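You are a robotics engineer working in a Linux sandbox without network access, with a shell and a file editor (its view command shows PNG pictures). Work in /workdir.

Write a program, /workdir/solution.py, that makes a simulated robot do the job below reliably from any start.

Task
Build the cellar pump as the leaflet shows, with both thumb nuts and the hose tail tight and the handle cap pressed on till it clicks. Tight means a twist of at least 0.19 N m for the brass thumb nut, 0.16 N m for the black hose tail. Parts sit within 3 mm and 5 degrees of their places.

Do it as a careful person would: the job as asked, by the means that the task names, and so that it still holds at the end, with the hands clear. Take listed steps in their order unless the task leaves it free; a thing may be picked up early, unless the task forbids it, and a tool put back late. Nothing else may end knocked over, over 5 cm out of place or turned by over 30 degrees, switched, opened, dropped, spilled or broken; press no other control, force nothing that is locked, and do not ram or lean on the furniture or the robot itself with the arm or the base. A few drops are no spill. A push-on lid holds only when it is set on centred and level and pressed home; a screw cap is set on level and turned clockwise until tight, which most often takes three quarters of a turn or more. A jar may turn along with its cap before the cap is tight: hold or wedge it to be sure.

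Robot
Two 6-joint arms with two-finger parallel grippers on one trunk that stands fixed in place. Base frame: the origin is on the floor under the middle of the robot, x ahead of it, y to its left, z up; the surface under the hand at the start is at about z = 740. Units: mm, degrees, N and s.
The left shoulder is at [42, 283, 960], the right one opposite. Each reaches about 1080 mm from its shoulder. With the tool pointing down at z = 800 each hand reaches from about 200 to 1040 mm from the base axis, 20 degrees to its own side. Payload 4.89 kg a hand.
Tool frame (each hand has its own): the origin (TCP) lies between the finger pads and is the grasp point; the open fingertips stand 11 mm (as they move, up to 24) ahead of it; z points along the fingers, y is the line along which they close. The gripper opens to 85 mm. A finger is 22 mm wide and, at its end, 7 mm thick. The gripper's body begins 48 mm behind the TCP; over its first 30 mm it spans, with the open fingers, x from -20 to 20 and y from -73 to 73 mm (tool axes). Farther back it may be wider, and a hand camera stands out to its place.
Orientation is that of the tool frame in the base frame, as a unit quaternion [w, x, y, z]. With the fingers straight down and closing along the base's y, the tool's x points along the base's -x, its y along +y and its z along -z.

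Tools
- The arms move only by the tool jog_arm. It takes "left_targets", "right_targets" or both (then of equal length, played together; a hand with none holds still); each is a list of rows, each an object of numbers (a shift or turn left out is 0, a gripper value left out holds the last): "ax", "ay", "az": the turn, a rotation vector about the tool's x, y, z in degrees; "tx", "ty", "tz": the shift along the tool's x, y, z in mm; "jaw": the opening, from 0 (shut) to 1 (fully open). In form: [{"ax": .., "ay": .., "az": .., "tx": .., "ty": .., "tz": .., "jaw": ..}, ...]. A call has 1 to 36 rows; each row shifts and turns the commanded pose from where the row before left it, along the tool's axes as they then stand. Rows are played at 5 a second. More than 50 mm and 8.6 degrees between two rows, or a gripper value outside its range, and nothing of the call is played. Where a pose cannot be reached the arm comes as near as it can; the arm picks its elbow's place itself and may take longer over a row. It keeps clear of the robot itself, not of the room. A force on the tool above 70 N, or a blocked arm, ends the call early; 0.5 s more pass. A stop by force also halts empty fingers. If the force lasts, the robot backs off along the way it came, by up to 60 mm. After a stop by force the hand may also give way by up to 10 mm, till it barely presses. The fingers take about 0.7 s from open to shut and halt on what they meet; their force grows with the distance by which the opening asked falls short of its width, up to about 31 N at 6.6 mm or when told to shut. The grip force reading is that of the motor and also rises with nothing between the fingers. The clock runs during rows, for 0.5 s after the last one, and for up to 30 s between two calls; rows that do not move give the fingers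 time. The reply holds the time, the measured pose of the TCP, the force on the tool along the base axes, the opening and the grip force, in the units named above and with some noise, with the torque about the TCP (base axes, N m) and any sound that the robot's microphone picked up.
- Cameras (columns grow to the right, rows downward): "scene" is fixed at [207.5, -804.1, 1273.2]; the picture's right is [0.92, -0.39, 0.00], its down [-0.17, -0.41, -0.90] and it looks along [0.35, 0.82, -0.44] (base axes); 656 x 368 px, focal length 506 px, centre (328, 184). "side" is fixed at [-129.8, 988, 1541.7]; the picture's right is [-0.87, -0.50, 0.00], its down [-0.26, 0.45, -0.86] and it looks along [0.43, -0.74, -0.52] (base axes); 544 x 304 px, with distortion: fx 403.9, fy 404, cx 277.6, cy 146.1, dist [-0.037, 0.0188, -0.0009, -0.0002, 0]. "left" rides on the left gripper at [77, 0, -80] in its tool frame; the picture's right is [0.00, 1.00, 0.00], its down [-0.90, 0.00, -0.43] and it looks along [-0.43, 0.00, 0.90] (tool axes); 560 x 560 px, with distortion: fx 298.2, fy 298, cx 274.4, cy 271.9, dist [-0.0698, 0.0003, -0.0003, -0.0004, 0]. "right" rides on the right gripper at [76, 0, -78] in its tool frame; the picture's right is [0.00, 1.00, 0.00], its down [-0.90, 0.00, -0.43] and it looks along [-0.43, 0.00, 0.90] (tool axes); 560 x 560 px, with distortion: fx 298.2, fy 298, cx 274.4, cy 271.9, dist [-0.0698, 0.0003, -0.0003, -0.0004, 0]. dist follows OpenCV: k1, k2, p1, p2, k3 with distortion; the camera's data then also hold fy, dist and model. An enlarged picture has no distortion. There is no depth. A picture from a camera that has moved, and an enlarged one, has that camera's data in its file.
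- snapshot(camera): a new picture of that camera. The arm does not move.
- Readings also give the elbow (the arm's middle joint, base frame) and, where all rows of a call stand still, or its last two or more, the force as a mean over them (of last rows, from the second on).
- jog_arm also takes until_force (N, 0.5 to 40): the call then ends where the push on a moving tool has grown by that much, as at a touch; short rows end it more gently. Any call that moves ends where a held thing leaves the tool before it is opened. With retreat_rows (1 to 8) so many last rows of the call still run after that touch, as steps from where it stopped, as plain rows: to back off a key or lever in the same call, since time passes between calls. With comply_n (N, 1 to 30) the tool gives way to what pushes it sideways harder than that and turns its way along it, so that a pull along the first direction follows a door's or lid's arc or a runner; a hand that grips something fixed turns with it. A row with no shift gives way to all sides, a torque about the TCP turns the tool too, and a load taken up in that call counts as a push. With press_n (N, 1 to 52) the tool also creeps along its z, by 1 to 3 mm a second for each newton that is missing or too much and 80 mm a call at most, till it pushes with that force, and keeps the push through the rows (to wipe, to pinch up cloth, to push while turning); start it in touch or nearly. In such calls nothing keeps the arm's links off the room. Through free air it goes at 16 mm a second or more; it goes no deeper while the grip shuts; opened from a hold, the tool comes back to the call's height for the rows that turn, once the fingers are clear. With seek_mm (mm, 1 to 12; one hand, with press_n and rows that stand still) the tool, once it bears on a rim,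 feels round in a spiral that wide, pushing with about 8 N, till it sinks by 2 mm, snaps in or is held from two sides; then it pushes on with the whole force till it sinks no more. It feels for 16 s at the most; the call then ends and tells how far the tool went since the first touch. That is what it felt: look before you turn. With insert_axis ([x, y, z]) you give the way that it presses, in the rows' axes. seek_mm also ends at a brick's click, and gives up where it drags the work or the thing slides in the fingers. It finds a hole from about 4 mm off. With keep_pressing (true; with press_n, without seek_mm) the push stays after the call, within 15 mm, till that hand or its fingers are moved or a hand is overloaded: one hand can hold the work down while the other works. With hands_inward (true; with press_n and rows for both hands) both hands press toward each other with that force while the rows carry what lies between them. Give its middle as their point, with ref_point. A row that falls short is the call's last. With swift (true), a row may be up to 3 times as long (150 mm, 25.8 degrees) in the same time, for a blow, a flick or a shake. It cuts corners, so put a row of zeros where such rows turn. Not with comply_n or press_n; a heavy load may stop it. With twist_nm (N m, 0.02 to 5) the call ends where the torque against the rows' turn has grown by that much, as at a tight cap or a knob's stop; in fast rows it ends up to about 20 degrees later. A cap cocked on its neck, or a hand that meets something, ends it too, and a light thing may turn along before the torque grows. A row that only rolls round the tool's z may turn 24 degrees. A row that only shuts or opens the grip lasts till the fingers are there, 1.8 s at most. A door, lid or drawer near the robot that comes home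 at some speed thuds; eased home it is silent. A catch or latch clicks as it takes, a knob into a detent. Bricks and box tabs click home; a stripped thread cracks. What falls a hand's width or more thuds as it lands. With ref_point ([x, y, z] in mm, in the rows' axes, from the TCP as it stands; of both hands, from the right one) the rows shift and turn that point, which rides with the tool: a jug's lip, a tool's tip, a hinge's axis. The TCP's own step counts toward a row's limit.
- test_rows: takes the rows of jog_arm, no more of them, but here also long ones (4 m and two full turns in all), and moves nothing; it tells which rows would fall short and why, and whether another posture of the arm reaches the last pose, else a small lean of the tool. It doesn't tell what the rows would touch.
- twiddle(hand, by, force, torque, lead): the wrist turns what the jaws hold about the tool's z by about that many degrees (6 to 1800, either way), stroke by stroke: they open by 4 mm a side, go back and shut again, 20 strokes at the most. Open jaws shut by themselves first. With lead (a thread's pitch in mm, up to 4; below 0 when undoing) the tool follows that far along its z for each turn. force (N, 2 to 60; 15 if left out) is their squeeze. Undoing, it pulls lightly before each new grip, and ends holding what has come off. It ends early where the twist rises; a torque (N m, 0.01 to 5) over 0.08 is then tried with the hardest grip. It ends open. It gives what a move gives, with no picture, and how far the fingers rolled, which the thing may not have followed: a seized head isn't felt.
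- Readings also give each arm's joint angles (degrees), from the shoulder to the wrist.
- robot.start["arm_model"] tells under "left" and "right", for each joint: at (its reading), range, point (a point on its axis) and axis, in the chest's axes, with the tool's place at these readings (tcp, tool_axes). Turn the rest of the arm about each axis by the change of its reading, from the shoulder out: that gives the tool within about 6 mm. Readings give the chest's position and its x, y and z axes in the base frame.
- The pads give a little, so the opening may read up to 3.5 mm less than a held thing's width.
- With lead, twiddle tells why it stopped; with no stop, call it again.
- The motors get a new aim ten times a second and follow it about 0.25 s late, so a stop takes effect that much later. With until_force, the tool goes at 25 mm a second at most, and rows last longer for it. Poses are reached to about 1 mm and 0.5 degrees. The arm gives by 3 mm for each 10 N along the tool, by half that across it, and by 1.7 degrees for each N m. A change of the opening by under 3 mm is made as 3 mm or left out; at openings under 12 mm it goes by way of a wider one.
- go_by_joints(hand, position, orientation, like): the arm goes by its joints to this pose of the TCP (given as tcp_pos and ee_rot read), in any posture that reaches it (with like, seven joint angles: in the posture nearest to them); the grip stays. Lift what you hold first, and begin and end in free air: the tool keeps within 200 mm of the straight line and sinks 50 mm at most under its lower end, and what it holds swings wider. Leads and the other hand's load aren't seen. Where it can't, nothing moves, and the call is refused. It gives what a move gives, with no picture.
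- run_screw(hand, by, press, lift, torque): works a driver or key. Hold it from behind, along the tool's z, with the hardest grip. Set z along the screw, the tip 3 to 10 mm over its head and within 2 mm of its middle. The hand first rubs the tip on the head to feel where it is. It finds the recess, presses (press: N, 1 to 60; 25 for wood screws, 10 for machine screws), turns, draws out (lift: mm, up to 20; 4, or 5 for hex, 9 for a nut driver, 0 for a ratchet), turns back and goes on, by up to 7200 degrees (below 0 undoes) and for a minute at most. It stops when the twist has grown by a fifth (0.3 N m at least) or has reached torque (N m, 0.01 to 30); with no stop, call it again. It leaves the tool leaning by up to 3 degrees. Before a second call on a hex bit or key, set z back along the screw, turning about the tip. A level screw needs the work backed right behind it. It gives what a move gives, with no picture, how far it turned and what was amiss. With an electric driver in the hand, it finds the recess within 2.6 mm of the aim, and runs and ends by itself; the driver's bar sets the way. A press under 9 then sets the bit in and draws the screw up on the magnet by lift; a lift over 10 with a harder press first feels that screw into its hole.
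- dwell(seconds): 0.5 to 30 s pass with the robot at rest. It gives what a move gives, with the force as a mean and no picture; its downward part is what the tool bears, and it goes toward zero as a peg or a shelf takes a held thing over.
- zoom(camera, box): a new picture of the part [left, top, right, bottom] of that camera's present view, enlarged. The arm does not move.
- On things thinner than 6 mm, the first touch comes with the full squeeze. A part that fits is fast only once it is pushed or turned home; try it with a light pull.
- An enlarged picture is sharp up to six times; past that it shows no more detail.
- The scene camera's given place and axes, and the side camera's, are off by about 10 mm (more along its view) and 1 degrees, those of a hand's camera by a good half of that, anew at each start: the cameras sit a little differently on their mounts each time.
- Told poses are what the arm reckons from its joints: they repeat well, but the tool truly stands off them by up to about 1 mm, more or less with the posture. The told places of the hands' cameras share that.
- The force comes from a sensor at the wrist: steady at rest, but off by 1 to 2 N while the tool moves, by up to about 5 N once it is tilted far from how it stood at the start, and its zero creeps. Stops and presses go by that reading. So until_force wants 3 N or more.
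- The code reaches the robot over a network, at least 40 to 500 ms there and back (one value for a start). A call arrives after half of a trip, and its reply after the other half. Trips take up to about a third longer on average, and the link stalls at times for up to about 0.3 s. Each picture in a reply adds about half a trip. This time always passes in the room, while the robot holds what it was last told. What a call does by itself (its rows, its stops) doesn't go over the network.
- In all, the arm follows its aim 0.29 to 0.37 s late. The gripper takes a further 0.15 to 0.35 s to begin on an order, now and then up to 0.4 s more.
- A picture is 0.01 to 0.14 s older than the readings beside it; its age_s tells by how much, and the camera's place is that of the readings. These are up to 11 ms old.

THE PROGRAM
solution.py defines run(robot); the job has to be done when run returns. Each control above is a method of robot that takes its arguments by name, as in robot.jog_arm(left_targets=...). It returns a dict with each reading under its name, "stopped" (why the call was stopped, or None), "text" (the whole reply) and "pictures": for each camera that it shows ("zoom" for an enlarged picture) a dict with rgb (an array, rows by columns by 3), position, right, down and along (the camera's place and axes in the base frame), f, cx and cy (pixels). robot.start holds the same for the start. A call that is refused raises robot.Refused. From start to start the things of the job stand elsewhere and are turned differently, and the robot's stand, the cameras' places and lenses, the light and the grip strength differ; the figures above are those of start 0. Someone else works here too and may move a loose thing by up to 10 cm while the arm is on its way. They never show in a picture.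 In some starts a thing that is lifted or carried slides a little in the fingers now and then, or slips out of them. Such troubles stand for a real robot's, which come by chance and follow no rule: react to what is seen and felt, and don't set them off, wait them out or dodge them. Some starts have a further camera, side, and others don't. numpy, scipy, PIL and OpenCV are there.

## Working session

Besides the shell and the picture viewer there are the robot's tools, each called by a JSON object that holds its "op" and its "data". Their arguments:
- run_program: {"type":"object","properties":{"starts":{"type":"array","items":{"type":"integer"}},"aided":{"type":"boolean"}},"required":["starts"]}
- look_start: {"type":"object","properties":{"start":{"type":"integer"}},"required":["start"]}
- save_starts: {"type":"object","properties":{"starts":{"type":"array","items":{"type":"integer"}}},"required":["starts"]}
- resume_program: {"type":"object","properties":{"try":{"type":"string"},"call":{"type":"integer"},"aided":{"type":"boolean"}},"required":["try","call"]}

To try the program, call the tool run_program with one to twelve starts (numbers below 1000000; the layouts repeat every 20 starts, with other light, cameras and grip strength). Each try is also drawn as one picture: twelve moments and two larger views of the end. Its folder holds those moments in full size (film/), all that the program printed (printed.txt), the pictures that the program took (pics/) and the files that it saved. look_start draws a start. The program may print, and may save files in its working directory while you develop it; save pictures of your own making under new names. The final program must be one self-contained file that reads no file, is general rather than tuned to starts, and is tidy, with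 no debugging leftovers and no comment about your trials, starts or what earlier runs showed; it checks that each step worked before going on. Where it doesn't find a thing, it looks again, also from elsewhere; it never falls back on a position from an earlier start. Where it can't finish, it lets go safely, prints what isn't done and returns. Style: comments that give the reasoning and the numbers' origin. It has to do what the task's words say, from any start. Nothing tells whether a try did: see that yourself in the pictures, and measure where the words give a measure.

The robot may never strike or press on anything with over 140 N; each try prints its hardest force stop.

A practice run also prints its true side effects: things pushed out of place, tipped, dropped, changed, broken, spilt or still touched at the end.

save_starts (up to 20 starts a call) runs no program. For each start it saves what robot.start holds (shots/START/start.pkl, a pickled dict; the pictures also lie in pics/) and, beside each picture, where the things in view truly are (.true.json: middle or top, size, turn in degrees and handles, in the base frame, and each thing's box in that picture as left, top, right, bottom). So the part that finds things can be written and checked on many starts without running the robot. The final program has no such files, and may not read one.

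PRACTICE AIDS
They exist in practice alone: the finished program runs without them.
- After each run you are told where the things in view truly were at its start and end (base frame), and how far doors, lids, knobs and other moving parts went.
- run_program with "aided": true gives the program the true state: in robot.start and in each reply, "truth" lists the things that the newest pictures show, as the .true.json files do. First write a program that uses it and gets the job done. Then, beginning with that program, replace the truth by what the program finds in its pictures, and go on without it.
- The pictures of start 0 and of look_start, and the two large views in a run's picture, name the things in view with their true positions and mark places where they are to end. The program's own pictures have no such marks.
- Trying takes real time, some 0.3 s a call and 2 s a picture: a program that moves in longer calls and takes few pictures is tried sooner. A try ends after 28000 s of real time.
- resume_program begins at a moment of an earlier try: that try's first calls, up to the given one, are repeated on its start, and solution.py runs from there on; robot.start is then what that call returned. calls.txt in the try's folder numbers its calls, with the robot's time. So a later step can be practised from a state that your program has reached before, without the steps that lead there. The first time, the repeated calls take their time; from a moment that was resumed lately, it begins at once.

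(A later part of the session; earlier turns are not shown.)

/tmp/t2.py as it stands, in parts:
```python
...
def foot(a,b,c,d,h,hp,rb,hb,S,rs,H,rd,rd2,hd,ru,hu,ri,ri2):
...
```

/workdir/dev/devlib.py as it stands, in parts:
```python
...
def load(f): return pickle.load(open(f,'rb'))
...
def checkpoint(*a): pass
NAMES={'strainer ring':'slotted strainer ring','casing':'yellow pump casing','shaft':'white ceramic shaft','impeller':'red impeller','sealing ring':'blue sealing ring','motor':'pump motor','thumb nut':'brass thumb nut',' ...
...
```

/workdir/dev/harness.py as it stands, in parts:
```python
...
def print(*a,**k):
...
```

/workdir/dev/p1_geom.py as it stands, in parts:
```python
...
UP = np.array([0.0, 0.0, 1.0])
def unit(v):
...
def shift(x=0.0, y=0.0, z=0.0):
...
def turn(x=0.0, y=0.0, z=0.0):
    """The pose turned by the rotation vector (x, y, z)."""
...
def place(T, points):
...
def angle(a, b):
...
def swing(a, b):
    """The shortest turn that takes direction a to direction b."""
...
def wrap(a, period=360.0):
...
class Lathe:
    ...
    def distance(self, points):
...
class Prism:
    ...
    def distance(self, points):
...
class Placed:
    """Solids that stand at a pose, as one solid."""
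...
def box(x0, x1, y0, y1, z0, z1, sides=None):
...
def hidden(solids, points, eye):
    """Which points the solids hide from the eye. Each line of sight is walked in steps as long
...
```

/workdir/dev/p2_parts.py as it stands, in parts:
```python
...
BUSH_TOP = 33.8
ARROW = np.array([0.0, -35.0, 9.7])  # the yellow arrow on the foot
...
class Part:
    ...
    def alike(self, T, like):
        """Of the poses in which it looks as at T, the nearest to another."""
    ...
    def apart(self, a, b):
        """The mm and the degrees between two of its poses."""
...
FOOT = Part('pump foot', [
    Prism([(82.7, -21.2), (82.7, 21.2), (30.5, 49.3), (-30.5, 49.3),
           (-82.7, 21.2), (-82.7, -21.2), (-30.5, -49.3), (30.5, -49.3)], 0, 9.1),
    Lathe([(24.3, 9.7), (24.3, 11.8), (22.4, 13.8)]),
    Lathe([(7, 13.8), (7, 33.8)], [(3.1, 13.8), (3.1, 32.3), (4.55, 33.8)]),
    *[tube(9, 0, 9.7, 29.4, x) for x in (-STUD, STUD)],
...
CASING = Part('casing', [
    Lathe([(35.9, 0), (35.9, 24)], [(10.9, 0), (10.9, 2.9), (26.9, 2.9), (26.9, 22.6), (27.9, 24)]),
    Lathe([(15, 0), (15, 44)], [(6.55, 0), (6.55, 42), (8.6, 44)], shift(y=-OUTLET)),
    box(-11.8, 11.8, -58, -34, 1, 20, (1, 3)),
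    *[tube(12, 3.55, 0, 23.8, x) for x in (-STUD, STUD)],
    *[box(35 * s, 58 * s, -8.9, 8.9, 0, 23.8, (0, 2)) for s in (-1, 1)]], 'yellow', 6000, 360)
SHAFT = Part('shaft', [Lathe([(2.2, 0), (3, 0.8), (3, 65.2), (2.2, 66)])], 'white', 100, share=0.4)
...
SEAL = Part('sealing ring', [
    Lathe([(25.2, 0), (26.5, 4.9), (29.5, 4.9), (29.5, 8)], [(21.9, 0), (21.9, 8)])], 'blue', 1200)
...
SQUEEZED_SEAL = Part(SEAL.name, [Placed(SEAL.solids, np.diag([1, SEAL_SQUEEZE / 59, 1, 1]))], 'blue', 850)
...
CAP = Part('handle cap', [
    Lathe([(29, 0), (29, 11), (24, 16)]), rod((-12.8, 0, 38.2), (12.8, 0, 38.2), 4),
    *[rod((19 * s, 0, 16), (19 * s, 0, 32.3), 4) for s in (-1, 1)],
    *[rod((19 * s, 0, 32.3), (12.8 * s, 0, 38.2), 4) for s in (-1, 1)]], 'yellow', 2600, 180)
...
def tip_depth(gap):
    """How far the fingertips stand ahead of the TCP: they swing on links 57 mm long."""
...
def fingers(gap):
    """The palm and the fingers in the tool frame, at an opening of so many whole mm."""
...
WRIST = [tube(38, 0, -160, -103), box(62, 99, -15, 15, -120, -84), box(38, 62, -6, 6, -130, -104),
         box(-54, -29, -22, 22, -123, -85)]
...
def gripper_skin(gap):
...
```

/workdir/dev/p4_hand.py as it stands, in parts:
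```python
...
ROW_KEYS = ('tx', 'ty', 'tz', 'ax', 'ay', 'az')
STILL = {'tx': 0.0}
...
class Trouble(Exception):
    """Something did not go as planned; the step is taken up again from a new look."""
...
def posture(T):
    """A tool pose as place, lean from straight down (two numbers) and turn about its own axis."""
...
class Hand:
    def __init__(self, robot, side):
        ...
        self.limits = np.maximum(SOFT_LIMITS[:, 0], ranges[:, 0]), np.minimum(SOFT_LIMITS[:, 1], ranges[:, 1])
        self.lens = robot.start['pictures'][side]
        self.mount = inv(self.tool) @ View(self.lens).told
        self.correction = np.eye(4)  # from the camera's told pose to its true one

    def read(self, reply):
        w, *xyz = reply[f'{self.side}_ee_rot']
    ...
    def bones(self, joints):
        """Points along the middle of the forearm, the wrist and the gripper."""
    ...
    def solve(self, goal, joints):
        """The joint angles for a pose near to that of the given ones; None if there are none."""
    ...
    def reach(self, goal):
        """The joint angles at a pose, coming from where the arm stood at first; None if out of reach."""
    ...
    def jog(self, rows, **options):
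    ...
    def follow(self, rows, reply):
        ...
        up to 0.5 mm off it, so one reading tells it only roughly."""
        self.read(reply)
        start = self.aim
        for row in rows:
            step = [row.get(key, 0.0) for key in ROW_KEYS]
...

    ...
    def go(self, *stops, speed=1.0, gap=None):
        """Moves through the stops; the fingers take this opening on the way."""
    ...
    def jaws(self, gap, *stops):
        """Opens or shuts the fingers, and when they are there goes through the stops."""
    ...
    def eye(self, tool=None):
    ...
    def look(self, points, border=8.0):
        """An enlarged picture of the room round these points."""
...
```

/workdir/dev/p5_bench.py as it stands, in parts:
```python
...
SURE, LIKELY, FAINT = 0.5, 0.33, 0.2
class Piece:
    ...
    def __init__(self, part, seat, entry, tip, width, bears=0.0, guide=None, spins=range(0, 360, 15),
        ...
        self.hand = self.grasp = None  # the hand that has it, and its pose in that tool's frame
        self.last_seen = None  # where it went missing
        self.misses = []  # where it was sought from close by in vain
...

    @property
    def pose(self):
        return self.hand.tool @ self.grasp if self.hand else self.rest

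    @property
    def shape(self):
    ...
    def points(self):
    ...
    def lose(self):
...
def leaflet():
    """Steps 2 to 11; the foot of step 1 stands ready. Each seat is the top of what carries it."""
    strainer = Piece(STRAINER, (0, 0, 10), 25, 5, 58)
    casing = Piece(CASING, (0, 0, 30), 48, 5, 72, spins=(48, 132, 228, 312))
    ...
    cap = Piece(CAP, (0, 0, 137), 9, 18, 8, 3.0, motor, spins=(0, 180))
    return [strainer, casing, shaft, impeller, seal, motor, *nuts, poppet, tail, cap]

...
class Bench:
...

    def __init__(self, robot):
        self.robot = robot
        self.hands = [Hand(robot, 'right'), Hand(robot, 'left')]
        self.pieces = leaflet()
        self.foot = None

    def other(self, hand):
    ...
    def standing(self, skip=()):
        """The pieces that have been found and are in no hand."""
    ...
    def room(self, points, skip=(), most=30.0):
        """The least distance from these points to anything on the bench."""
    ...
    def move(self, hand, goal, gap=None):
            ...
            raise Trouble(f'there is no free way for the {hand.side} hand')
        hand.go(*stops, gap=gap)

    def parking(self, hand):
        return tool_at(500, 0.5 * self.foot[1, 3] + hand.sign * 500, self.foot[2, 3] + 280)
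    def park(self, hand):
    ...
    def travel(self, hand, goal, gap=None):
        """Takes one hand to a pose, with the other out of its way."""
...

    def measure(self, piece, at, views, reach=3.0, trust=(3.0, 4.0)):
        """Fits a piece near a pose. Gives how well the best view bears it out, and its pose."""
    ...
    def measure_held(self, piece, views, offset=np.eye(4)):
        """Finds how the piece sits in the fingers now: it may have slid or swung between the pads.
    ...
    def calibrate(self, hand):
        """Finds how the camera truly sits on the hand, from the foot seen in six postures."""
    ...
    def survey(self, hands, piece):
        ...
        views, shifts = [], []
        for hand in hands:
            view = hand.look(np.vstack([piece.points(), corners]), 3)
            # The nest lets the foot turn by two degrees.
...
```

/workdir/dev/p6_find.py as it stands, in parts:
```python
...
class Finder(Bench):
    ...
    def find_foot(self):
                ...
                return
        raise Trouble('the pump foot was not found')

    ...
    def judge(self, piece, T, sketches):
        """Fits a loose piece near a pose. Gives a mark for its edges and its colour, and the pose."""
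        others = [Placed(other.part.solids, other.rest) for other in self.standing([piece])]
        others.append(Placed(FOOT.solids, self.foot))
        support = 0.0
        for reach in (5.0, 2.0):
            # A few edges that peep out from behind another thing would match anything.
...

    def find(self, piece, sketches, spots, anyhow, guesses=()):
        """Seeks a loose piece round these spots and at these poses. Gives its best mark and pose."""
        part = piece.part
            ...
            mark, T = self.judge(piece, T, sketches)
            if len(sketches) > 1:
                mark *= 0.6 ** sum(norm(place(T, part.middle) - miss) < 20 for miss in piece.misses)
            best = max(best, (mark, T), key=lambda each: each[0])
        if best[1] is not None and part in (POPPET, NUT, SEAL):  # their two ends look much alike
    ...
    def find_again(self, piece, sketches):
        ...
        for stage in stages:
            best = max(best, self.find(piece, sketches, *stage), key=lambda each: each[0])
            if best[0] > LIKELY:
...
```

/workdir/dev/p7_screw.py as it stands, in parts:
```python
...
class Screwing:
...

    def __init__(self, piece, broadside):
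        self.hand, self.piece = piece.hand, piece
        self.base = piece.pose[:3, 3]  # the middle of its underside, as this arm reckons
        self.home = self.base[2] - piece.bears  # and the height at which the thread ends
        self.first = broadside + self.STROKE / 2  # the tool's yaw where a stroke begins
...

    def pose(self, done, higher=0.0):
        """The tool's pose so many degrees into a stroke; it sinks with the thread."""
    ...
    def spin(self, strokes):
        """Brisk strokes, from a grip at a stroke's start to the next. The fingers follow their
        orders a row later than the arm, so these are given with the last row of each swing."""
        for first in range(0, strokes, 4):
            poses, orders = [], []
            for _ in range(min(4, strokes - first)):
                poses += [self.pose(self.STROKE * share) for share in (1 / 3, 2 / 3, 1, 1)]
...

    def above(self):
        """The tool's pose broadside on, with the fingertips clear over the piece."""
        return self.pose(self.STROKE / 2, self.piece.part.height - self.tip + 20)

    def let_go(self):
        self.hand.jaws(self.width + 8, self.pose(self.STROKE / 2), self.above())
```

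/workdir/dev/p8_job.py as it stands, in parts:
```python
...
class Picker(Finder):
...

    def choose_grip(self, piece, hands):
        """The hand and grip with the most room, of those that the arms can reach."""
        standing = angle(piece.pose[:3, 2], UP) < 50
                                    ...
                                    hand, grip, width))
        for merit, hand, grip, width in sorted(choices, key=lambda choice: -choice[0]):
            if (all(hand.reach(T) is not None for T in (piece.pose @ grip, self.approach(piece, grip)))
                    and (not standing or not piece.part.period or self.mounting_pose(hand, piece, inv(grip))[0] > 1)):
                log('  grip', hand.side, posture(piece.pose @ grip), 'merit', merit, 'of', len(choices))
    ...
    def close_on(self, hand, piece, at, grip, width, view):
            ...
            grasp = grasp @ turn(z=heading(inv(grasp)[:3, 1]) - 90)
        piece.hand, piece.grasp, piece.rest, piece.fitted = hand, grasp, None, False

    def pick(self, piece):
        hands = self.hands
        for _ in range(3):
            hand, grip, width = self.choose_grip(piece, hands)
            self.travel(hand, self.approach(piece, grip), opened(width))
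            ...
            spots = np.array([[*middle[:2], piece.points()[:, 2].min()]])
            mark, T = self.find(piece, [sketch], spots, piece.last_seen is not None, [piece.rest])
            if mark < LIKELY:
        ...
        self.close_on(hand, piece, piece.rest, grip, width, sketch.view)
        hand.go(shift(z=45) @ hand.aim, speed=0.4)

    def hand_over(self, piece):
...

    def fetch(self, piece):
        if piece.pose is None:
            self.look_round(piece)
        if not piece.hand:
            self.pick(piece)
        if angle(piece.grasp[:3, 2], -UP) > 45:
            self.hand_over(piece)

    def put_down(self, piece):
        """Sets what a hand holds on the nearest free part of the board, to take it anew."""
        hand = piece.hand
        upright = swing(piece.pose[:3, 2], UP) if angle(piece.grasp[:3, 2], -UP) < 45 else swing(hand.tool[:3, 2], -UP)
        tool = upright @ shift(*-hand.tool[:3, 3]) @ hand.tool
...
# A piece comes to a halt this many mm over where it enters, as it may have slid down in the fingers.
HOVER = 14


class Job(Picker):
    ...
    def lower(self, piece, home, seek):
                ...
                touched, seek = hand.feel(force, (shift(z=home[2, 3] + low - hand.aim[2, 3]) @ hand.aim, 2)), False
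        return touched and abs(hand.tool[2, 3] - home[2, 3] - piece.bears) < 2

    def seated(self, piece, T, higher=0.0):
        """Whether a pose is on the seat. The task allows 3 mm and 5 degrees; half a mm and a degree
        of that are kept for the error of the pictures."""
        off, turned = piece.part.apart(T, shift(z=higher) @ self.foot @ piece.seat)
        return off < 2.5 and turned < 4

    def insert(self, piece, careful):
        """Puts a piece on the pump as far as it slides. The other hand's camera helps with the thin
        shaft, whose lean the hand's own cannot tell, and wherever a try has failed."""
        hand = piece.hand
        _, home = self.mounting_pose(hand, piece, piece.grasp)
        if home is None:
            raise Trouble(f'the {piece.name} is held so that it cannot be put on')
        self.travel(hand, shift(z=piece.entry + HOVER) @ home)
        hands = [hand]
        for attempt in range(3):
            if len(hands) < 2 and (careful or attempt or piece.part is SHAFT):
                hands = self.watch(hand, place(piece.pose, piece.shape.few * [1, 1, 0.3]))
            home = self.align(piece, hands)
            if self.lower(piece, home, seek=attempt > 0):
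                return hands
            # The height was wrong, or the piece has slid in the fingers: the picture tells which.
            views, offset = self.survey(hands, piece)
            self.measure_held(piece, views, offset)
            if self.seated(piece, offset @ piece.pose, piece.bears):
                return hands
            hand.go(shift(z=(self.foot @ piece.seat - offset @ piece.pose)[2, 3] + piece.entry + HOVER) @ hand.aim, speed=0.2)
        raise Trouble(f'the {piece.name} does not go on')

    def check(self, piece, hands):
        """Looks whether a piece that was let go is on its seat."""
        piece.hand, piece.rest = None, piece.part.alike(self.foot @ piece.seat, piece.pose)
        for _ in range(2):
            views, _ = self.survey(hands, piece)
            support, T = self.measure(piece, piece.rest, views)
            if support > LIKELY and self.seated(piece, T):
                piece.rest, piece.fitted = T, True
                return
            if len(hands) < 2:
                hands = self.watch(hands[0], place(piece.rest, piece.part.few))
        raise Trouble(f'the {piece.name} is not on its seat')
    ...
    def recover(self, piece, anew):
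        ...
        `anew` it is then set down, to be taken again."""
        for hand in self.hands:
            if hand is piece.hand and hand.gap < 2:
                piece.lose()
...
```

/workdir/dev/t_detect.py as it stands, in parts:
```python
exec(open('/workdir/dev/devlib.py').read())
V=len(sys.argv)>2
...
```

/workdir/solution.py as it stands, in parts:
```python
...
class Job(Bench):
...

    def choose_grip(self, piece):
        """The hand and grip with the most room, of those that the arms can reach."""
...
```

```bash
cd /workdir/dev; python3 - <<'E'
def sub(f,a,b,n=1):
    s=open(f).read(); assert a in s,(f,a); open(f,'w').write(s.replace(a,b,n))
s=open('p8_job.py').read()
a=s.index('    def seated(self'); 
s=s[:a]+'''    def seated(self, piece, T, higher=0.0):
        """Whether a pose is on the seat, or up to so many mm over it. The task allows 3 mm and
        5 degrees; half a mm and a degree of that are kept for the error of the pictures."""
        seat = self.foot @ piece.seat
        off, turned = piece.part.apart(T, shift(z=np.clip(T[2, 3] - seat[2, 3], 0, higher)) @ seat)
        return off < 2.5 and turned < 4

    def insert(self, piece, careful):
        """Puts a piece on the pump as far as it slides. The other hand's camera helps with the thin
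        shaft, whose lean the hand's own cannot tell, and wherever a try has failed."""
        hand = piece.hand
        _, home = self.mounting_pose(hand, piece, piece.grasp)
        if home is None:
            raise Trouble(f'the {piece.name} is held so that it cannot be put on')
        self.travel(hand, shift(z=piece.entry + HOVER) @ home)
        hands = [hand]
        for attempt in range(3):
            if len(hands) < 2 and (careful or attempt or piece.part is SHAFT):
                hands = self.watch(hand, place(piece.pose, piece.shape.few * [1, 1, 0.3]))
            home = self.align(piece, hands)
            if self.lower(piece, home, seek=attempt > 0):
                return hands
            # The height was wrong, or the piece has slid in the fingers: the picture tells which.
            views, offset = self.survey(hands, piece)
            self.measure_held(piece, views, offset)
            held = offset @ piece.pose
            if self.seated(piece, held, piece.bears):
                return hands
            hand.go(shift(z=(self.foot @ piece.seat - held)[2, 3] + piece.entry + HOVER) @ hand.aim, speed=0.2)
        raise Trouble(f'the {piece.name} does not go on')

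    def check(self, piece, hands):
        """Looks whether a piece that was let go is on its seat; if in doubt, also from the side."""
        piece.hand, piece.rest = None, piece.part.alike(self.foot @ piece.seat, piece.pose)
        for _ in range(2):
            views, _ = self.survey(hands, piece)
            support, T = self.measure(piece, piece.rest, views)
            if support > LIKELY and self.seated(piece, T):
                piece.rest, piece.fitted = T, True
                return
            if len(hands) < 2:
                hands = self.watch(hands[0], place(piece.rest, piece.part.few))
        raise Trouble(f'the {piece.name} is not on its seat')

    def screw_on(self, piece, fresh, tight):
        """Screws a piece down till its thread has nearly ended, as the pictures tell, and tightens
        it if asked. One that is fresh on its thread has all of it left."""
        hand = piece.hand
        views, offset = self.survey([hand], piece)
        self.measure_held(piece, views, offset)
        left = piece.bears if fresh else (offset @ piece.pose - self.foot @ piece.seat)[2, 3]
        screwing = Screwing(piece, self.broadside(piece), left)
        per_stroke, vain = piece.pitch * Screwing.STROKE / 360, 0
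        while left > 2 * per_stroke:
            strokes = min(12, int(left / per_stroke) - 1)
            screwing.spin(strokes)
            piece.grasp = inv(hand.tool) @ shift(*screwing.base)
            self.measure_held(piece, [hand.look(piece.points())])
            screwing.base[2] = piece.pose[2, 3]
            sunk, left = left - screwing.left, screwing.left
            log('  run down', strokes, 'sunk', sunk, 'left', left)
            if sunk < 0.3 * strokes * per_stroke:
                if left < 2:  # it bears already
                    break
                vain += 1
                if vain == 3:
                    raise Trouble(f'the thread does not take the {piece.name}')
        if tight:
            screwing.tighten()
        screwing.let_go()

    def press(self, piece):
        """Presses the cap on, harder each time, till it clicks. The fingertips bear on its dome."""
        for force in (15, 28, 40, 52, None):
            if any(hand.clicked for hand in self.hands):
                return
            if force:
                piece.hand.jog([STILL] * 6, press_n=force)
                log('  pressed', force, piece.hand.tool[:3, 3], piece.hand.force)
        raise Trouble(f'the {piece.name} does not click')

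    def fit_piece(self, piece, careful):
        """Takes a piece, puts it on unless it is there already, fastens it and checks it."""
        if not piece.hand:
            self.pick(piece)
        hands, fresh = [piece.hand], not self.seated(piece, piece.pose, piece.bears)
        if fresh:
            if not self.along(piece):
                self.hand_over(piece)
            hands = self.insert(piece, careful)
        hand = piece.hand
        # The motor rocks on the soft seal, so no nut is tightened till both are down.
        last = all(other.fitted for other in self.pieces if other.part is piece.part and other is not piece)
        if piece.twist:
            self.screw_on(piece, fresh, last)
        else:
            if piece.part is CAP:
                self.press(piece)
            hand.jaws(piece.width + 10, shift(z=piece.part.height - piece.tip + 25) @ hand.aim)
        self.check(piece, hands)
        piece.done = last

    def recover(self, piece, anew):
        """After a trouble: draws the empty hands back, and gives up a piece that has left the
        fingers or is guided by the pump. With `anew`, one that is still held is set down."""
        if piece.pose is not None and (not piece.hand or abs(piece.hand.gap - piece.span) > 4
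                                       or self.seated(piece, piece.pose, max(piece.entry - 5, piece.bears))):
            piece.lose()
        for hand in self.hands:
            if hand is not piece.hand and hand.tool[2, 3] < self.foot[2, 3] + 260:
                hand.jaws(max(hand.gap, piece.width) + 8, hand.aim @ shift(z=-70))
        if piece.hand and anew:
            self.put_down(piece)

    def step(self, piece):
        """One step of the leaflet, taken up again after each trouble."""
        for attempt in range(ATTEMPTS):
            try:
                return self.fit_piece(piece, attempt > 0 and piece.hand is not None)
            except (Trouble, self.robot.Refused) as trouble:
                print(f'With the {piece.name}: {trouble}.')
                self.recover(piece, attempt % 2 == 1)
        raise Trouble(f'the {piece.name} failed {ATTEMPTS} times')

    def build(self):
        self.find_foot()
        for hand in self.hands:
            self.calibrate(hand)
        for piece in self.steps:
            self.step(piece)
            checkpoint(self, self.steps.index(piece))

    def leave(self):
        """Sets down what a hand may still hold, and takes both hands away from the pump."""
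        for hand in self.hands if self.foot is not None else ():
            try:
                if self.held(hand):
                    self.put_down(self.held(hand))
                self.park(hand)
            except (Trouble, self.robot.Refused) as trouble:
                print(f'The {hand.side} hand stays where it is: {trouble}.')


def run(robot):
    job = Job(robot)
    try:
        job.build()
        print('The pump is built.')
    except (Trouble, robot.Refused) as trouble:
        print(f'Stopped, as {trouble}. Not done:', ', '.join(piece.name for piece in job.pieces if not piece.done))
    job.leave()
'''
s=s.replace('''    def __init__(self, robot):
        super().__init__(robot)
        self.screwings = {}

''','')
s=s.replace('HOVER = 14\n','HOVER = 14\nATTEMPTS = 6\n')
s=s.replace('''        return touched and abs(hand.tool[2, 3] - home[2, 3] - piece.bears) < 2''','''        return touched and -2 < hand.tool[2, 3] - home[2, 3] < piece.bears + 2''')
s=s.replace('''    def fetch(self, piece):
        if piece.pose is None:
            self.look_round(piece)
        if not piece.hand:
            self.pick(piece)
        if angle(piece.grasp[:3, 2], -UP) > 45:
            self.hand_over(piece)

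''','''    def along(self, piece):
        """Whether a piece is held along its axis, and not across."""
        return angle(piece.grasp[:3, 2], -UP) < 45

''')
s=s.replace('''upright = swing(piece.pose[:3, 2], UP) if angle(piece.grasp[:3, 2], -UP) < 45 else''','''upright = swing(piece.pose[:3, 2], UP) if self.along(piece) else''')
s=s.replace('''        hands = self.hands
        for _ in range(3):
            hand, grip, width = self.choose_grip(piece, hands)''','''        """Finds a piece, goes over it, finds it again from there, and shuts the fingers on it."""
        if piece.rest is None:
            self.look_round(piece)
        for _ in range(3):
            hand, grip, width = self.choose_grip(piece)''')
s=s.replace('''        hand.go(shift(z=45) @ hand.aim, speed=0.4)
''','')
s=s.replace('def choose_grip(self, piece, hands):','def choose_grip(self, piece):').replace('''            for hand in hands:
                side''','''            for hand in self.hands:
                side''')
s=s.replace('''        for merit, hand, grip, width in sorted(choices, key=lambda choice: -choice[0]):
            if (all(hand.reach(T) is not None for T in (piece.pose @ grip, self.approach(piece, grip)))
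''','''        points, others = place(piece.pose, piece.part.few), self.others(piece)
        for merit, hand, grip, width in sorted(choices, key=lambda choice: -choice[0]):
            if (all(hand.reach(T) is not None and hidden(others, points, hand.eye(T)).mean() < 0.35
                    for T in (piece.pose @ grip, self.approach(piece, grip)))
''')
s=s.replace('''"""The hand and grip with the most room, of those that the arms can reach."""''','''"""The hand and grip with the most room, of those that it can reach and see the piece from."""''')
s=s.replace('''        piece.hand, piece.grasp, piece.rest, piece.fitted = hand, grasp, None, False''','''        piece.hand, piece.grasp, piece.span = hand, grasp, hand.gap
        piece.rest, piece.fitted = None, False''')
s=s.replace('''piece.last_seen is not None, [piece.rest])''','''piece.last_seen is not None, [piece.rest])''')
open('p8_job.py','w').write(s)

sub('p7_screw.py','''    def __init__(self, piece, broadside):''','''    def __init__(self, piece, broadside, left):''')
sub('p7_screw.py','''self.base[2] - piece.bears  #''','''self.base[2] - left  #''')
sub('p7_screw.py','''    def pose(self, done''','''    @property
    def left(self):
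        return self.base[2] - self.home

    def pose(self, done''')
sub('p7_screw.py','''        """Brisk strokes, from a grip at a stroke's start to the next. The fingers follow their
        orders a row later than the arm, so these are given with the last row of each swing."""
''','''        """Brisk strokes, from a grip at a stroke's start to the next. The fingers follow their
        orders a row later than the arm, so these are given with the last row of each swing."""
        if abs(wrap(self.first - posture(self.hand.tool)[5])) > 5:
            self.regrip()
''')
sub('p7_screw.py','''    def above(self):
        """The tool's pose broadside on, with the fingertips clear over the piece."""
        return self.pose(self.STROKE / 2, self.piece.part.height - self.tip + 20)

    def let_go(self):
        self.hand.jaws(self.width + 8, self.pose(self.STROKE / 2), self.above())
''','''    def let_go(self):
        """Opens, turns broadside and rises clear of the piece."""
        middle = self.STROKE / 2
        self.hand.jaws(self.width + 8, self.pose(middle), self.pose(middle, self.piece.part.height - self.tip + 20))
''')
sub('p5_bench.py','''    return [strainer, casing, shaft, impeller, seal, motor, *nuts, poppet, tail, cap]''','''    return [strainer, casing, shaft, impeller, seal, motor, *nuts, nuts[0], poppet, tail, cap]''')
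sub('p5_bench.py','''Each seat is the top of what carries it."""''','''Each seat is the top of what carries it.
    The first nut comes up twice: it is tightened after the second."""''')
sub('p5_bench.py','''        self.pieces = leaflet()
''','''        self.steps = leaflet()
        self.pieces = list(dict.fromkeys(self.steps))
''')
sub('p5_bench.py','''        self.last_seen = None ''','''        self.span = None  # the fingers' opening when they had shut on it
        self.last_seen = None ''')
sub('p5_bench.py','''        hand.go(*stops, gap=gap)

    def parking''','''        hand.go(*stops, speed=0.6 if self.held(hand) else 1.0, gap=gap)

    def parking''')
sub('p5_bench.py','''    def measure(self, piece''','''    def others(self, piece):
        """The foot and all other pieces that stand on the bench, as solids."""
        return [Placed(FOOT.solids, self.foot)] + [Placed(other.part.solids, other.rest) for other in self.standing([piece])]

    def measure(self, piece''')
sub('p6_find.py','''        others = [Placed(other.part.solids, other.rest) for other in self.standing([piece])]
        others.append(Placed(FOOT.solids, self.foot))
        support = 0.0
''','''        others, support = self.others(piece), 0.0
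''')
sub('p6_find.py','''    def find(self, piece, sketches, spots, anyhow, guesses=()):
        """Seeks a loose piece round these spots and at these poses. Gives its best mark and pose."""''','''    def find(self, piece, sketches, spots, anyhow, guesses=(), misses=()):
        """Seeks a loose piece round these spots and at the guessed poses, and counts less what is
        near a place where it has been missed. Gives the best mark and pose."""''')
sub('p6_find.py','''            if len(sketches) > 1:
                mark *= 0.6 ** sum(norm(place(T, part.middle) - miss) < 20 for miss in piece.misses)
''','''            mark *= 0.7 ** sum(norm(place(T, part.middle) - miss) < 20 for miss in misses)
''')
sub('p6_find.py','''self.find(piece, sketches, *stage)''','''self.find(piece, sketches, *stage, piece.misses)''')
sub('p4_hand.py','''        self.correction = np.eye(4)  # from the camera's told pose to its true one
''','''        self.correction = np.eye(4)  # from the camera's told pose to its true one
        self.clicked = False  # whether a click was heard while this hand moved
''')
sub('p4_hand.py','''        self.read(reply)
        start = self.aim''','''        self.read(reply)
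        self.clicked |= 'click' in reply['text']
        start = self.aim''')
E
cat > mock.py <<'E'
"""dev only: runs the program on a kinematic stand-in with perfect vision; checks planning, clearances and time. mock.py layouts [v] [drop=NAME] [move=NAME]"""
exec(open('/workdir/dev/devlib.py').read())
import json
V='v' in sys.argv[2:]
OPT=dict(a.split('=') for a in sys.argv[2:] if '=' in a)
def log(*a):
    if V and not str(a[0]).strip().startswith(('measure','survey','calib')): print(f'{R.t:.0f}',*[round(float(x),2) if isinstance(x,(float,np.floating)) else x for x in a])
class Robot:
    class Refused(Exception): pass
    def __init__(s,k):
        s.rng=np.random.default_rng(k+int(OPT.get('seed',0))*100); s.start=load(f'/workdir/shots/{k}/start.pkl'); s.t=0; s.calls=0; s.warn={}
        th=[]
        for f in glob.glob(f'/workdir/shots/{k}/pics/*.true.json'):
            x=json.load(open(f)); x=x['things'] if isinstance(x,dict) else x
            th+=[t for t in x if not any(t['name']==u['name'] and t['centre']==u['centre'] for u in th)]
        f=[t for t in th if t['name']=='pump foot'][0]
        s.w=Finder(s); s.w.foot=shift(*f['centre'][:2],752)@turn(z=f['yaw'])
        for p in s.w.pieces:
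            t=[t for t in th if t['name']==NAMES[p.name]][0]; th.remove(t); c=np.array(t['centre'])
            loc=place(inv(s.w.foot),c); out=s.w.foot[:3,:3]@unit((loc-np.clip(loc,[-310,-80,-99],[310,160,99]))+1e-6)
            if t['tilt']>50:
                for _ in range(50):
                    T=shift(*c)@turn(z=s.rng.uniform(0,360))@turn(y=t['tilt'])@shift(*-p.part.middle)
                    if s.w.room(place(T,p.part.skin))>-1.5: break
            else: T=shift(*c)@turn(*t['tilt']*unit(np.cross(UP,out)))@turn(z=t['yaw'])@shift(0,23.5*(p.part is CASING),-t['size'][2]/2)
            p.rest=T
        s.h={h.side:h for h in s.w.hands}; s.events=dict(OPT); s.carried=0
    def note(s,what,v):
        if v<s.warn.get(what,(99,))[0]: s.warn[what]=(round(float(v),1),round(s.t))
    def reply(s,stopped=None,text=''):
        r={'stopped':stopped,'text':text,'t':s.t,'pictures':{}}
        for n,h in s.h.items():
            q=Rotation.from_matrix(h.tool[:3,:3]).as_quat()
            r.update({f'{n}_tcp_pos':h.tool[:3,3].copy(),f'{n}_ee_rot':[q[3],*q[:3]],f'{n}_joint angles':h.joints,f'{n}_ft_force':[0,0,0],f'{n}_ft_torque':[0,0,0],f'{n}_finger_gap':h.gap})
        return r
    def on_axis(s,p): 
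        for q in s.w.pieces:
            d=(p.pose-s.w.foot@q.seat)[:3,3]
            if q.part is p.part and norm(d[:2])<2: return d[2]
    def jaw(s,h,g):
        p=s.w.held(h)
        if p and g>h.gap+1: p.rest=p.pose; p.hand=None; p=None
        if g<h.gap and not p:
            for q in s.w.pieces:
                pts=place(inv(h.tool),q.points()); tip=tip_depth(30)
                pts=pts[(abs(pts[:,0])<11)&(pts[:,2]<tip)&(pts[:,2]>tip-38)&(abs(pts[:,1])<h.gap/2)]
                if len(pts) and np.ptp(pts[:,1])>g:
                    w=np.ptp(pts[:,1]); q.grasp=inv(h.tool)@q.pose; q.hand=h
                    g=g if q.part is SEAL else w; break
        elif p: g=h.gap
        h.gap=g
    def fall(s,p,at):
        for _ in range(200):
            spot=at+np.r_[s.rng.normal(0,40,2),0]
            poses=[T for T in s.w.resting(p.part,spot,True) if abs(T[2,2])<0.4] if OPT.get('lie') else s.w.resting(p.part,spot,False)[:1]
            T=poses[s.rng.integers(len(poses))]; p.hand=None; p.rest=None
            if s.w.room(place(T,p.part.skin))>-1.5: break
        p.rest=T
    def jog_arm(s,left_targets=(),right_targets=(),swift=False,until_force=None,twist_nm=None,press_n=None,seek_mm=None):
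        s.calls+=1; s.t+=0.65; n=max(len(left_targets),len(right_targets)); assert 1<=n<=36,n
        for i in range(n):
            s.t+=0.2
            for side,rows in (('left',left_targets),('right',right_targets)):
                if not rows: continue
                h=s.h[side]; row=rows[i]; st=np.array([row.get(k,0.) for k in ROW_KEYS]); m=3 if swift else 1
                if norm(st[:3])>50*m or norm(st[3:])>(24 if norm(st[:5])<1e-6 and not swift else 8.6*m)+1e-6: raise s.Refused(f'row too long {st}')
                if until_force: s.t+=max(0,norm(st[:3])/25-0.2)
                if list(row)==['jaw']: s.t+=0.6
                T=h.tool@shift(*st[:3])@turn(*st[3:]); q=h.solve(T,h.joints); assert q is not None
                h.joints=q; p=s.w.held(h); z0=p and s.on_axis(p); old=h.tool; h.tool=T
                if p and p.twist and z0 is not None and z0<p.bears+.01 and abs(st[5])>1:
                    z=max(0,z0-st[5]*p.pitch/360); P=old@p.grasp; p.grasp=inv(T)@shift(z=z-z0)@P
                    if z==0 and twist_nm: return s.reply('twist')
                elif p and until_force and s.on_axis(p) is not None and s.on_axis(p)<p.bears:
                    h.tool=shift(z=p.bears-s.on_axis(p))@T; return s.reply('force')
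                elif p and until_force and s.w.room(p.points())<-0.5 and s.on_axis(p) is None: return s.reply('force')
                if press_n and p and p.part is CAP and press_n>20: h.tool=shift(z=-s.on_axis(p))@T; return s.reply(None,'a click')
                if until_force and h.gap==0 and T[2,3]-tip_depth(0)<752+BUSH_TOP: h.tool=shift(z=752+BUSH_TOP+tip_depth(0)-T[2,3])@T; return s.reply('force')
                if 'jaw' in row: assert 0<=row['jaw']<=1; s.jaw(h,85*row['jaw'])
                p=s.w.held(h)
                if p and p.name.endswith(s.events.get('drop','-')) and norm(st[:2])>20:
                    del s.events['drop']; s.fall(p,p.pose[:3,3]); h.gap=0 if p.part is not SEAL else h.gap; return s.reply('left the tool')
                if norm(st)>0 and h.gap>0 or p:
                    g=place(h.tool,gripper_skin(round(h.gap))[::2]); near=[q for q in s.w.pieces if norm(place(q.pose,q.part.middle)-h.tool[:3,3])<70 and abs(place(inv(h.tool),place(q.pose,q.part.middle))[1])<8]
                    s.note('grip'+('F' if norm(st[:3])>12 else ''),s.w.room(g,near))
                    if p and norm(st[:2])>8 and p.points()[:,2].min()>790: s.note('load',s.w.room(p.points()))
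                    o=s.w.other(h); s.note('hands',distance(fingers(round(o.gap))+WRIST,place(inv(o.tool),g)).min())
                    s.note('bones/10',norm(h.bones(h.joints)[:20,None]-o.bones(o.joints)[:20],axis=2).min()/10)
        return s.reply()
    def zoom(s,camera,box):
        s.t+=0.4; h=s.h[camera]; C=h.tool@h.mount; assert 0<=box[0]<box[2]<=560 and 0<=box[1]<box[3]<=560,box
        return {'pictures':{'zoom':dict(rgb=np.zeros((56,56,3),np.uint8),position=C[:3,3],right=C[:3,0],down=C[:3,1],along=C[:3,2],f=20,cx=28,cy=28)}}
def truths(solids):
    out=[p.pose for p in R.w.pieces if p.part.solids is solids or (p.part is SEAL and solids is SQUEEZED_SEAL.solids)]
    return out or [R.w.foot]
def fit(solids,T,views,reach=3,trust=0,screens=()):
    R.t+=0.12; P=min(truths(solids),key=lambda P:norm((P-T)[:3,3]))
    ok=norm((P-T)[:3,3])<15 and angle(P[:3,2],T[:3,2])<30
    return (shift(*R.rng.normal(0,.1,3))@P if ok else T),[0.7 if ok else 0.1]*len(views)
def search(part,sketches,spots,poses,keep=5):
    if len(spots): poses(spots[0])
    taken=[p.rest for p in JOB.standing()]
    return [P for P in truths(part.solids) if len(spots) and norm((spots-place(P,part.middle))[:,:2],axis=1).min()<35 and (len(sketches)==1 or all(norm((P-Q)[:3,3])>3 for Q in taken))]
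class Sketch:
    def __init__(s,view,hand): s.view=view
    def slide(s,part,T,reach): return 1,T
    def coloured(s,*a): return np.array([1.])
    def area(s,c,p,r): return 70*(norm(p-place(R.w.foot,ARROW))<10)
_J=Job
class Job(_J):
    def __init__(s,r):
        global JOB; JOB=s; _J.__init__(s,r); s.times=[]
    def step(s,p):
        if p.name.endswith(R.events.get('move','-')) and p.rest is not None:
            del R.events['move']; q=R.w.pieces[s.pieces.index(p)]; R.fall(q,q.rest[:3,3]+[30,30,0])
        t=R.t; _J.step(s,p); s.times.append(round(R.t-t))
for k in map(int,sys.argv[1].split(',')):
    R=Robot(k); t0=time.process_time(); print('== layout',k); run(R)
    print('   t',round(R.t),JOB.times,'calls',R.calls,'cpu',round(time.process_time()-t0),R.warn,[round(R.on_axis(p),1) if R.on_axis(p) is not None else None for p in R.w.pieces],flush=True)
E
OMP_NUM_THREADS=1 python3 mock.py 0 v 2>&1 | cut -c1-200 | tail -150
```

```text
== layout 0
4   foot [559.99   5.06 752.01] [  0.   0. -90.] 0.7 [np.int64(70), np.int64(0)]
4   foot [559.95   5.04 752.13] [  0.   0. -90.] 0.7 [np.int64(70), np.int64(0)]
4   foot [560.09   4.93 751.87] [  0.   0. -90.] 0.7 [np.int64(70), np.int64(0)]
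4   foot [559.94   5.   751.77] [  0.   0. -90.] 0.7 [np.int64(70), np.int64(0)]
24   correction [-0.06 -0.16  0.11 -0.    0.01  0.  ] foot [559.94   5.07 751.88] [  0.01   0.   -90.  ] cost 0.64
32   touch [559.94   5.07 810.21] [0. 0. 0.]
32   correction [-0.06 -0.1   0.01 -0.    0.01  0.  ] foot [559.94   5.06 752.  ] [  0.01   0.   -90.  ] cost 0.67
54   correction [ 0.05 -0.02  0.04  0.   -0.   -0.  ] foot [559.97   5.03 751.94] [ -0.  -0. -90.] cost 0.63
63   touch [559.97   5.03 810.21] [0. 0. 0.]
63   correction [ 0.05  0.   -0.01  0.   -0.   -0.  ] foot [559.96   5.03 752.  ] [ -0.  -0. -90.] cost 0.63
69   find casing 0.7 [-283.67   64.4    21.97]
70   find motor 0.7 [298.93 177.07  44.02]
70   find handle cap 0.7 [114.93 135.09  20.89]
70   find impeller 0.7 [159.97  19.97  20.78]
70   find hose tail 0.7 [307.02 -70.97  17.07]
71   find sealing ring 0.7 [-150.08  133.12   13.08]
71   find strainer ring 0.7 [-181.89  -88.98    9.76]
72   find thumb nut 0.7 [ -0.99 101.93   8.04]
72   find thumb nut 0.7 [220.    43.08   8.03]
73   find valve poppet 0.7 [ 227.93 -161.04    1.97]
73   grip left [470.99 186.92 776.32   0.     0.     1.  ] merit 14.55 of 72
78   find strainer ring 0.7 [-181.82  -88.97    9.93]
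85   closed 57.86 [0. 0. 0.]
90   off [ -0.01  -0.16 -38.9 ] 0.0 grasp [-0.25  0.13 24.42] [-0.  0. -1.]
95   lowered True [ 0.   -0.    0.06] 0.06 [0. 0. 0.] [0. 0. 0.]
98   grip left [624.37 288.7  772.61   0.     0.    24.  ] merit 14.52 of 12
102   find casing 0.7 [-283.55   64.43   21.95]
109   closed 71.77 [0. 0. 0.]
115   off [  0.22  -0.22 -62.13] 0.0 grasp [-0.05 -0.   20.57] [ 0. -0. -1.]
122   lowered True [ 0.   -0.    0.08] 0.08 [0. 0. 0.] [0. 0. 0.]
125   grip right [ 494.96 -144.96  822.61    0.      0.     -0.  ] merit 16.72 of 144
132   find shaft 0.7 [149.98 -64.98  33.  ]
137   closed 5.43 [0. 0. 0.]
145   off [  0.22   0.23 -33.95] 0.0 grasp [ 0.16 -0.34 70.85] [-0.  0. -1.]
149   lowered True [ 0.   0.  -0.1] -0.1 [0. 0. 0.] [0. 0. 0.]
153   grip right [ 579.93 -154.94  799.73    0.      0.     -0.  ] merit 16.76 of 144
159   find impeller 0.7 [160.04  20.06  21.11]
165   closed 19.8 [0. 0. 0.]
169   off [  0.33   0.28 -60.28] 0.0 grasp [ 0.05 -0.17 48.31] [-0. -0. -1.]
176   lowered True [ 0.   -0.    0.28] 0.28 [0. 0. 0.] [0. 0. 0.]
179   grip left [693.08 155.12 784.31   0.     0.    -0.  ] merit 16.72 of 144
186   find sealing ring 0.7 [-149.93  133.08   12.98]
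193   closed 41.0 [0. 0. 0.]
197   off [  0.3   -0.06 -45.22] 0.0 grasp [ 0.08  0.06 23.05] [-0.  0. -1.]
203   lowered True [0.   0.   1.12] 0.12 [0. 0. 0.] [0. 0. 0.]
206   grip right [ 737.02 -293.9   825.96    0.      0.      7.  ] merit 16.87 of 72
212   find motor 0.7 [299.08 177.01  44.12]
217   closed 55.78 [0. 0. 0.]
222   off [ -0.08   0.12 -36.93] 0.0 grasp [-0.06  0.07 74.08] [-0. -0. -1.]
227   lowered True [-0.   -0.    0.03] 0.03 [0. 0. 0.] [0. 0. 0.]
230   grip left [661.9    6.03 781.18   0.     0.    36.  ] merit 11.56 of 120
237   find thumb nut 0.7 [ -0.99 101.93   8.15]
243   closed 25.51 [0. 0. 0.]
249   off [ -0.    -0.02 -28.71] 0.0 grasp [-0.04  0.03 29.4 ] [-0.  0. -1.]
253   lowered True [ 0.   -0.    5.76] -0.14 [0. 0. 0.] [0. 0. 0.]
265   spun [560.03  70.9  849.16] [0. 0. 0.] 0.0 25.51
272   spun [560.03  70.9  848.31] [0. 0. 0.] 0.0 25.51
279   spun [560.03  70.9  847.45] [0. 0. 0.] 0.0 25.51
280   run down 12 sunk 2.46 left 3.44
287   spun [560.03  70.9  846.7 ] [0. 0. 0.] 0.0 25.51
294   spun [560.03  70.9  845.85] [0. 0. 0.] 0.0 25.51
301   spun [560.03  70.9  844.99] [0. 0. 0.] 0.0 25.51
302   run down 12 sunk 2.57 left 0.87
308   spun [560.03  70.9  844.34] [0. 0. 0.] 0.0 25.51
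308   run down 3 sunk 0.78 left 0.09
313   grip right [ 603.04 -214.96  781.17    0.      0.     -7.  ] merit 14.93 of 72
319   find thumb nut 0.7 [220.13  42.99   7.94]
325   closed 25.53 [0. 0. 0.]
330   off [ -0.11   0.02 -29.05] 0.0 grasp [ 0.07 -0.11 29.13] [-0.  0. -1.]
334   lowered True [ 0.   -0.    5.99] 0.09 [0. 0. 0.] [0. 0. 0.]
346   spun [559.69 -60.75 849.26] [0. 0. 0.] 0.0 25.46
353   spun [559.69 -60.75 848.4 ] [0. 0. 0.] 0.0 25.46
360   spun [559.69 -60.75 847.55] [0. 0. 0.] 0.0 25.46
361   run down 12 sunk 2.71 left 3.19
368   spun [559.69 -60.75 846.54] [0. 0. 0.] 0.0 25.46
375   spun [559.69 -60.75 845.69] [0. 0. 0.] 0.0 25.46
383   spun [559.69 -60.75 844.83] [0. 0. 0.] 0.0 25.46
383   run down 12 sunk 2.41 left 0.77
387   spun [559.69 -60.75 844.56] [0. 0. 0.] 0.0 25.46
388   run down 2 sunk 0.65 left 0.12
394   stroke 0.27 held 0.0 done 77.0 now 0.0 [0. 0. 0.] 25.46 False
401   stroke 0.27 held 0.0 done 51.33 now 0.0 [0. 0. 0.] 25.46 True
406   stroke 0.27 held 0.0 done 6.42 now 0.0 [0. 0. 0.] 25.46 True
411   grip left [560.    70.83 844.12   0.     0.    51.5 ] merit 13.02 of 72
417   find thumb nut 0.7 [-65.81   0.11  71.22]
422   closed 25.51 [0. 0. 0.]
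431   stroke 0.27 held 0.0 done 51.33 now 0.0 [0. 0. 0.] 25.51 True
436   stroke 0.27 held 0.0 done 6.42 now 0.0 [0. 0. 0.] 25.51 True
440   grip right [ 398.92 -222.89  781.62    0.      0.     -5.  ] merit 16.85 of 72
446   find valve poppet 0.7 [ 228.23 -161.09    1.9 ]
452   closed 9.8 [0. 0. 0.]
457   off [  0.47  -0.19 -26.04] 0.0 grasp [ 0.1   0.18 42.01] [-0.  0. -1.]
460   lowered True [-0.   -0.    0.06] 0.06 [0. 0. 0.] [0. 0. 0.]
464   grip right [ 499.29 -290.    786.3    10.61   -9.13   49.31] merit 21.76 of 54
467   find hose tail 0.7 [307.02 -71.04  17.02]
473   closed 39.15 [0. 0. 0.]
478   hand over [439.96   5.03 952.    45.     0.   -90.  ] [439.92  49.77 978.5  -45.    -0.     0.  ] 17.0
488   closed 21.8 [0. 0. 0.]
499   off [  0.21   0.11 -46.86] 0.0 grasp [-0.19 -0.25 60.39] [-0. -0. -1.]
504   lowered True [0.   0.   7.93] -0.07 [0. 0. 0.] [0. 0. 0.]
516   spun [492.24   5.24 876.6 ] [0. 0. 0.] 0.0 21.79
524   spun [492.24   5.24 874.89] [0. 0. 0.] 0.0 21.79
531   spun [492.24   5.24 873.18] [0. 0. 0.] 0.0 21.79
531   run down 12 sunk 5.04 left 2.96
539   spun [492.24   5.24 871.57] [0. 0. 0.] 0.0 21.79
541   spun [492.24   5.24 871.14] [0. 0. 0.] 0.0 21.79
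542   run down 5 sunk 2.09 left 0.87
544   spun [492.24   5.24 870.76] [0. 0. 0.] 0.0 21.79
544   run down 1 sunk 0.47 left 0.4
With the hose tail: the hose tail is not between the fingers.
557   find hose tail 0.7 [ -0.23 -67.91  87.81]
557   grip left [492.06   5.26 870.69   0.    -0.    -0.  ] merit 14.01 of 84
562   find hose tail 0.7 [ -0.06 -67.96  87.76]
567   closed 21.8 [0. 0. 0.]
With the hose tail: the hose tail is not between the fingers.
581   find hose tail 0.7 [  0.01 -67.86  87.75]
581   grip right [492.11   5.02 870.62   0.    -0.    -0.  ] merit 14.0 of 84
587   find hose tail 0.7 [ -0.12 -68.06  88.03]
592   closed 21.8 [0. 0. 0.]
With the hose tail: the hose tail is not between the fingers.
606   find hose tail 0.7 [ -0.26 -67.92  87.84]
606   grip left [492.05   5.3  870.71   0.    -0.    -0.  ] merit 14.01 of 84
611   find hose tail 0.7 [ -0.08 -67.98  87.57]
616   closed 21.8 [0. 0. 0.]
With the hose tail: the hose tail is not between the fingers.
630   find hose tail 0.7 [ -0.03 -68.04  87.94]
630   grip left [491.92   5.07 870.81   0.    -0.    -0.  ] merit 14.0 of 84
636   find hose tail 0.7 [ -0.28 -67.98  87.84]
641   closed 21.8 [0. 0. 0.]
With the hose tail: the hose tail is not between the fingers.
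655   find hose tail 0.7 [ -0.2  -68.12  87.88]
655   grip left [491.84   5.23 870.76   0.    -0.    -0.  ] merit 14.01 of 84
661   find hose tail 0.7 [ -0.33 -67.84  87.7 ]
665   closed 21.8 [0. 0. 0.]
With the hose tail: the hose tail is not between the fingers.
Stopped, as the hose tail failed 6 times. Not done: hose tail, handle cap
   t 677 [34, 27, 28, 26, 26, 25, 82, 98, 29, 23] calls 193 cpu 20 {'grip': (-17.9, 425), 'bones/10': (30.6, 152), 'gripF': (8.2, 548), 'load': (23.5, 498), 'hands': (10.3, 486)} [np.float64(0.0), np.
```

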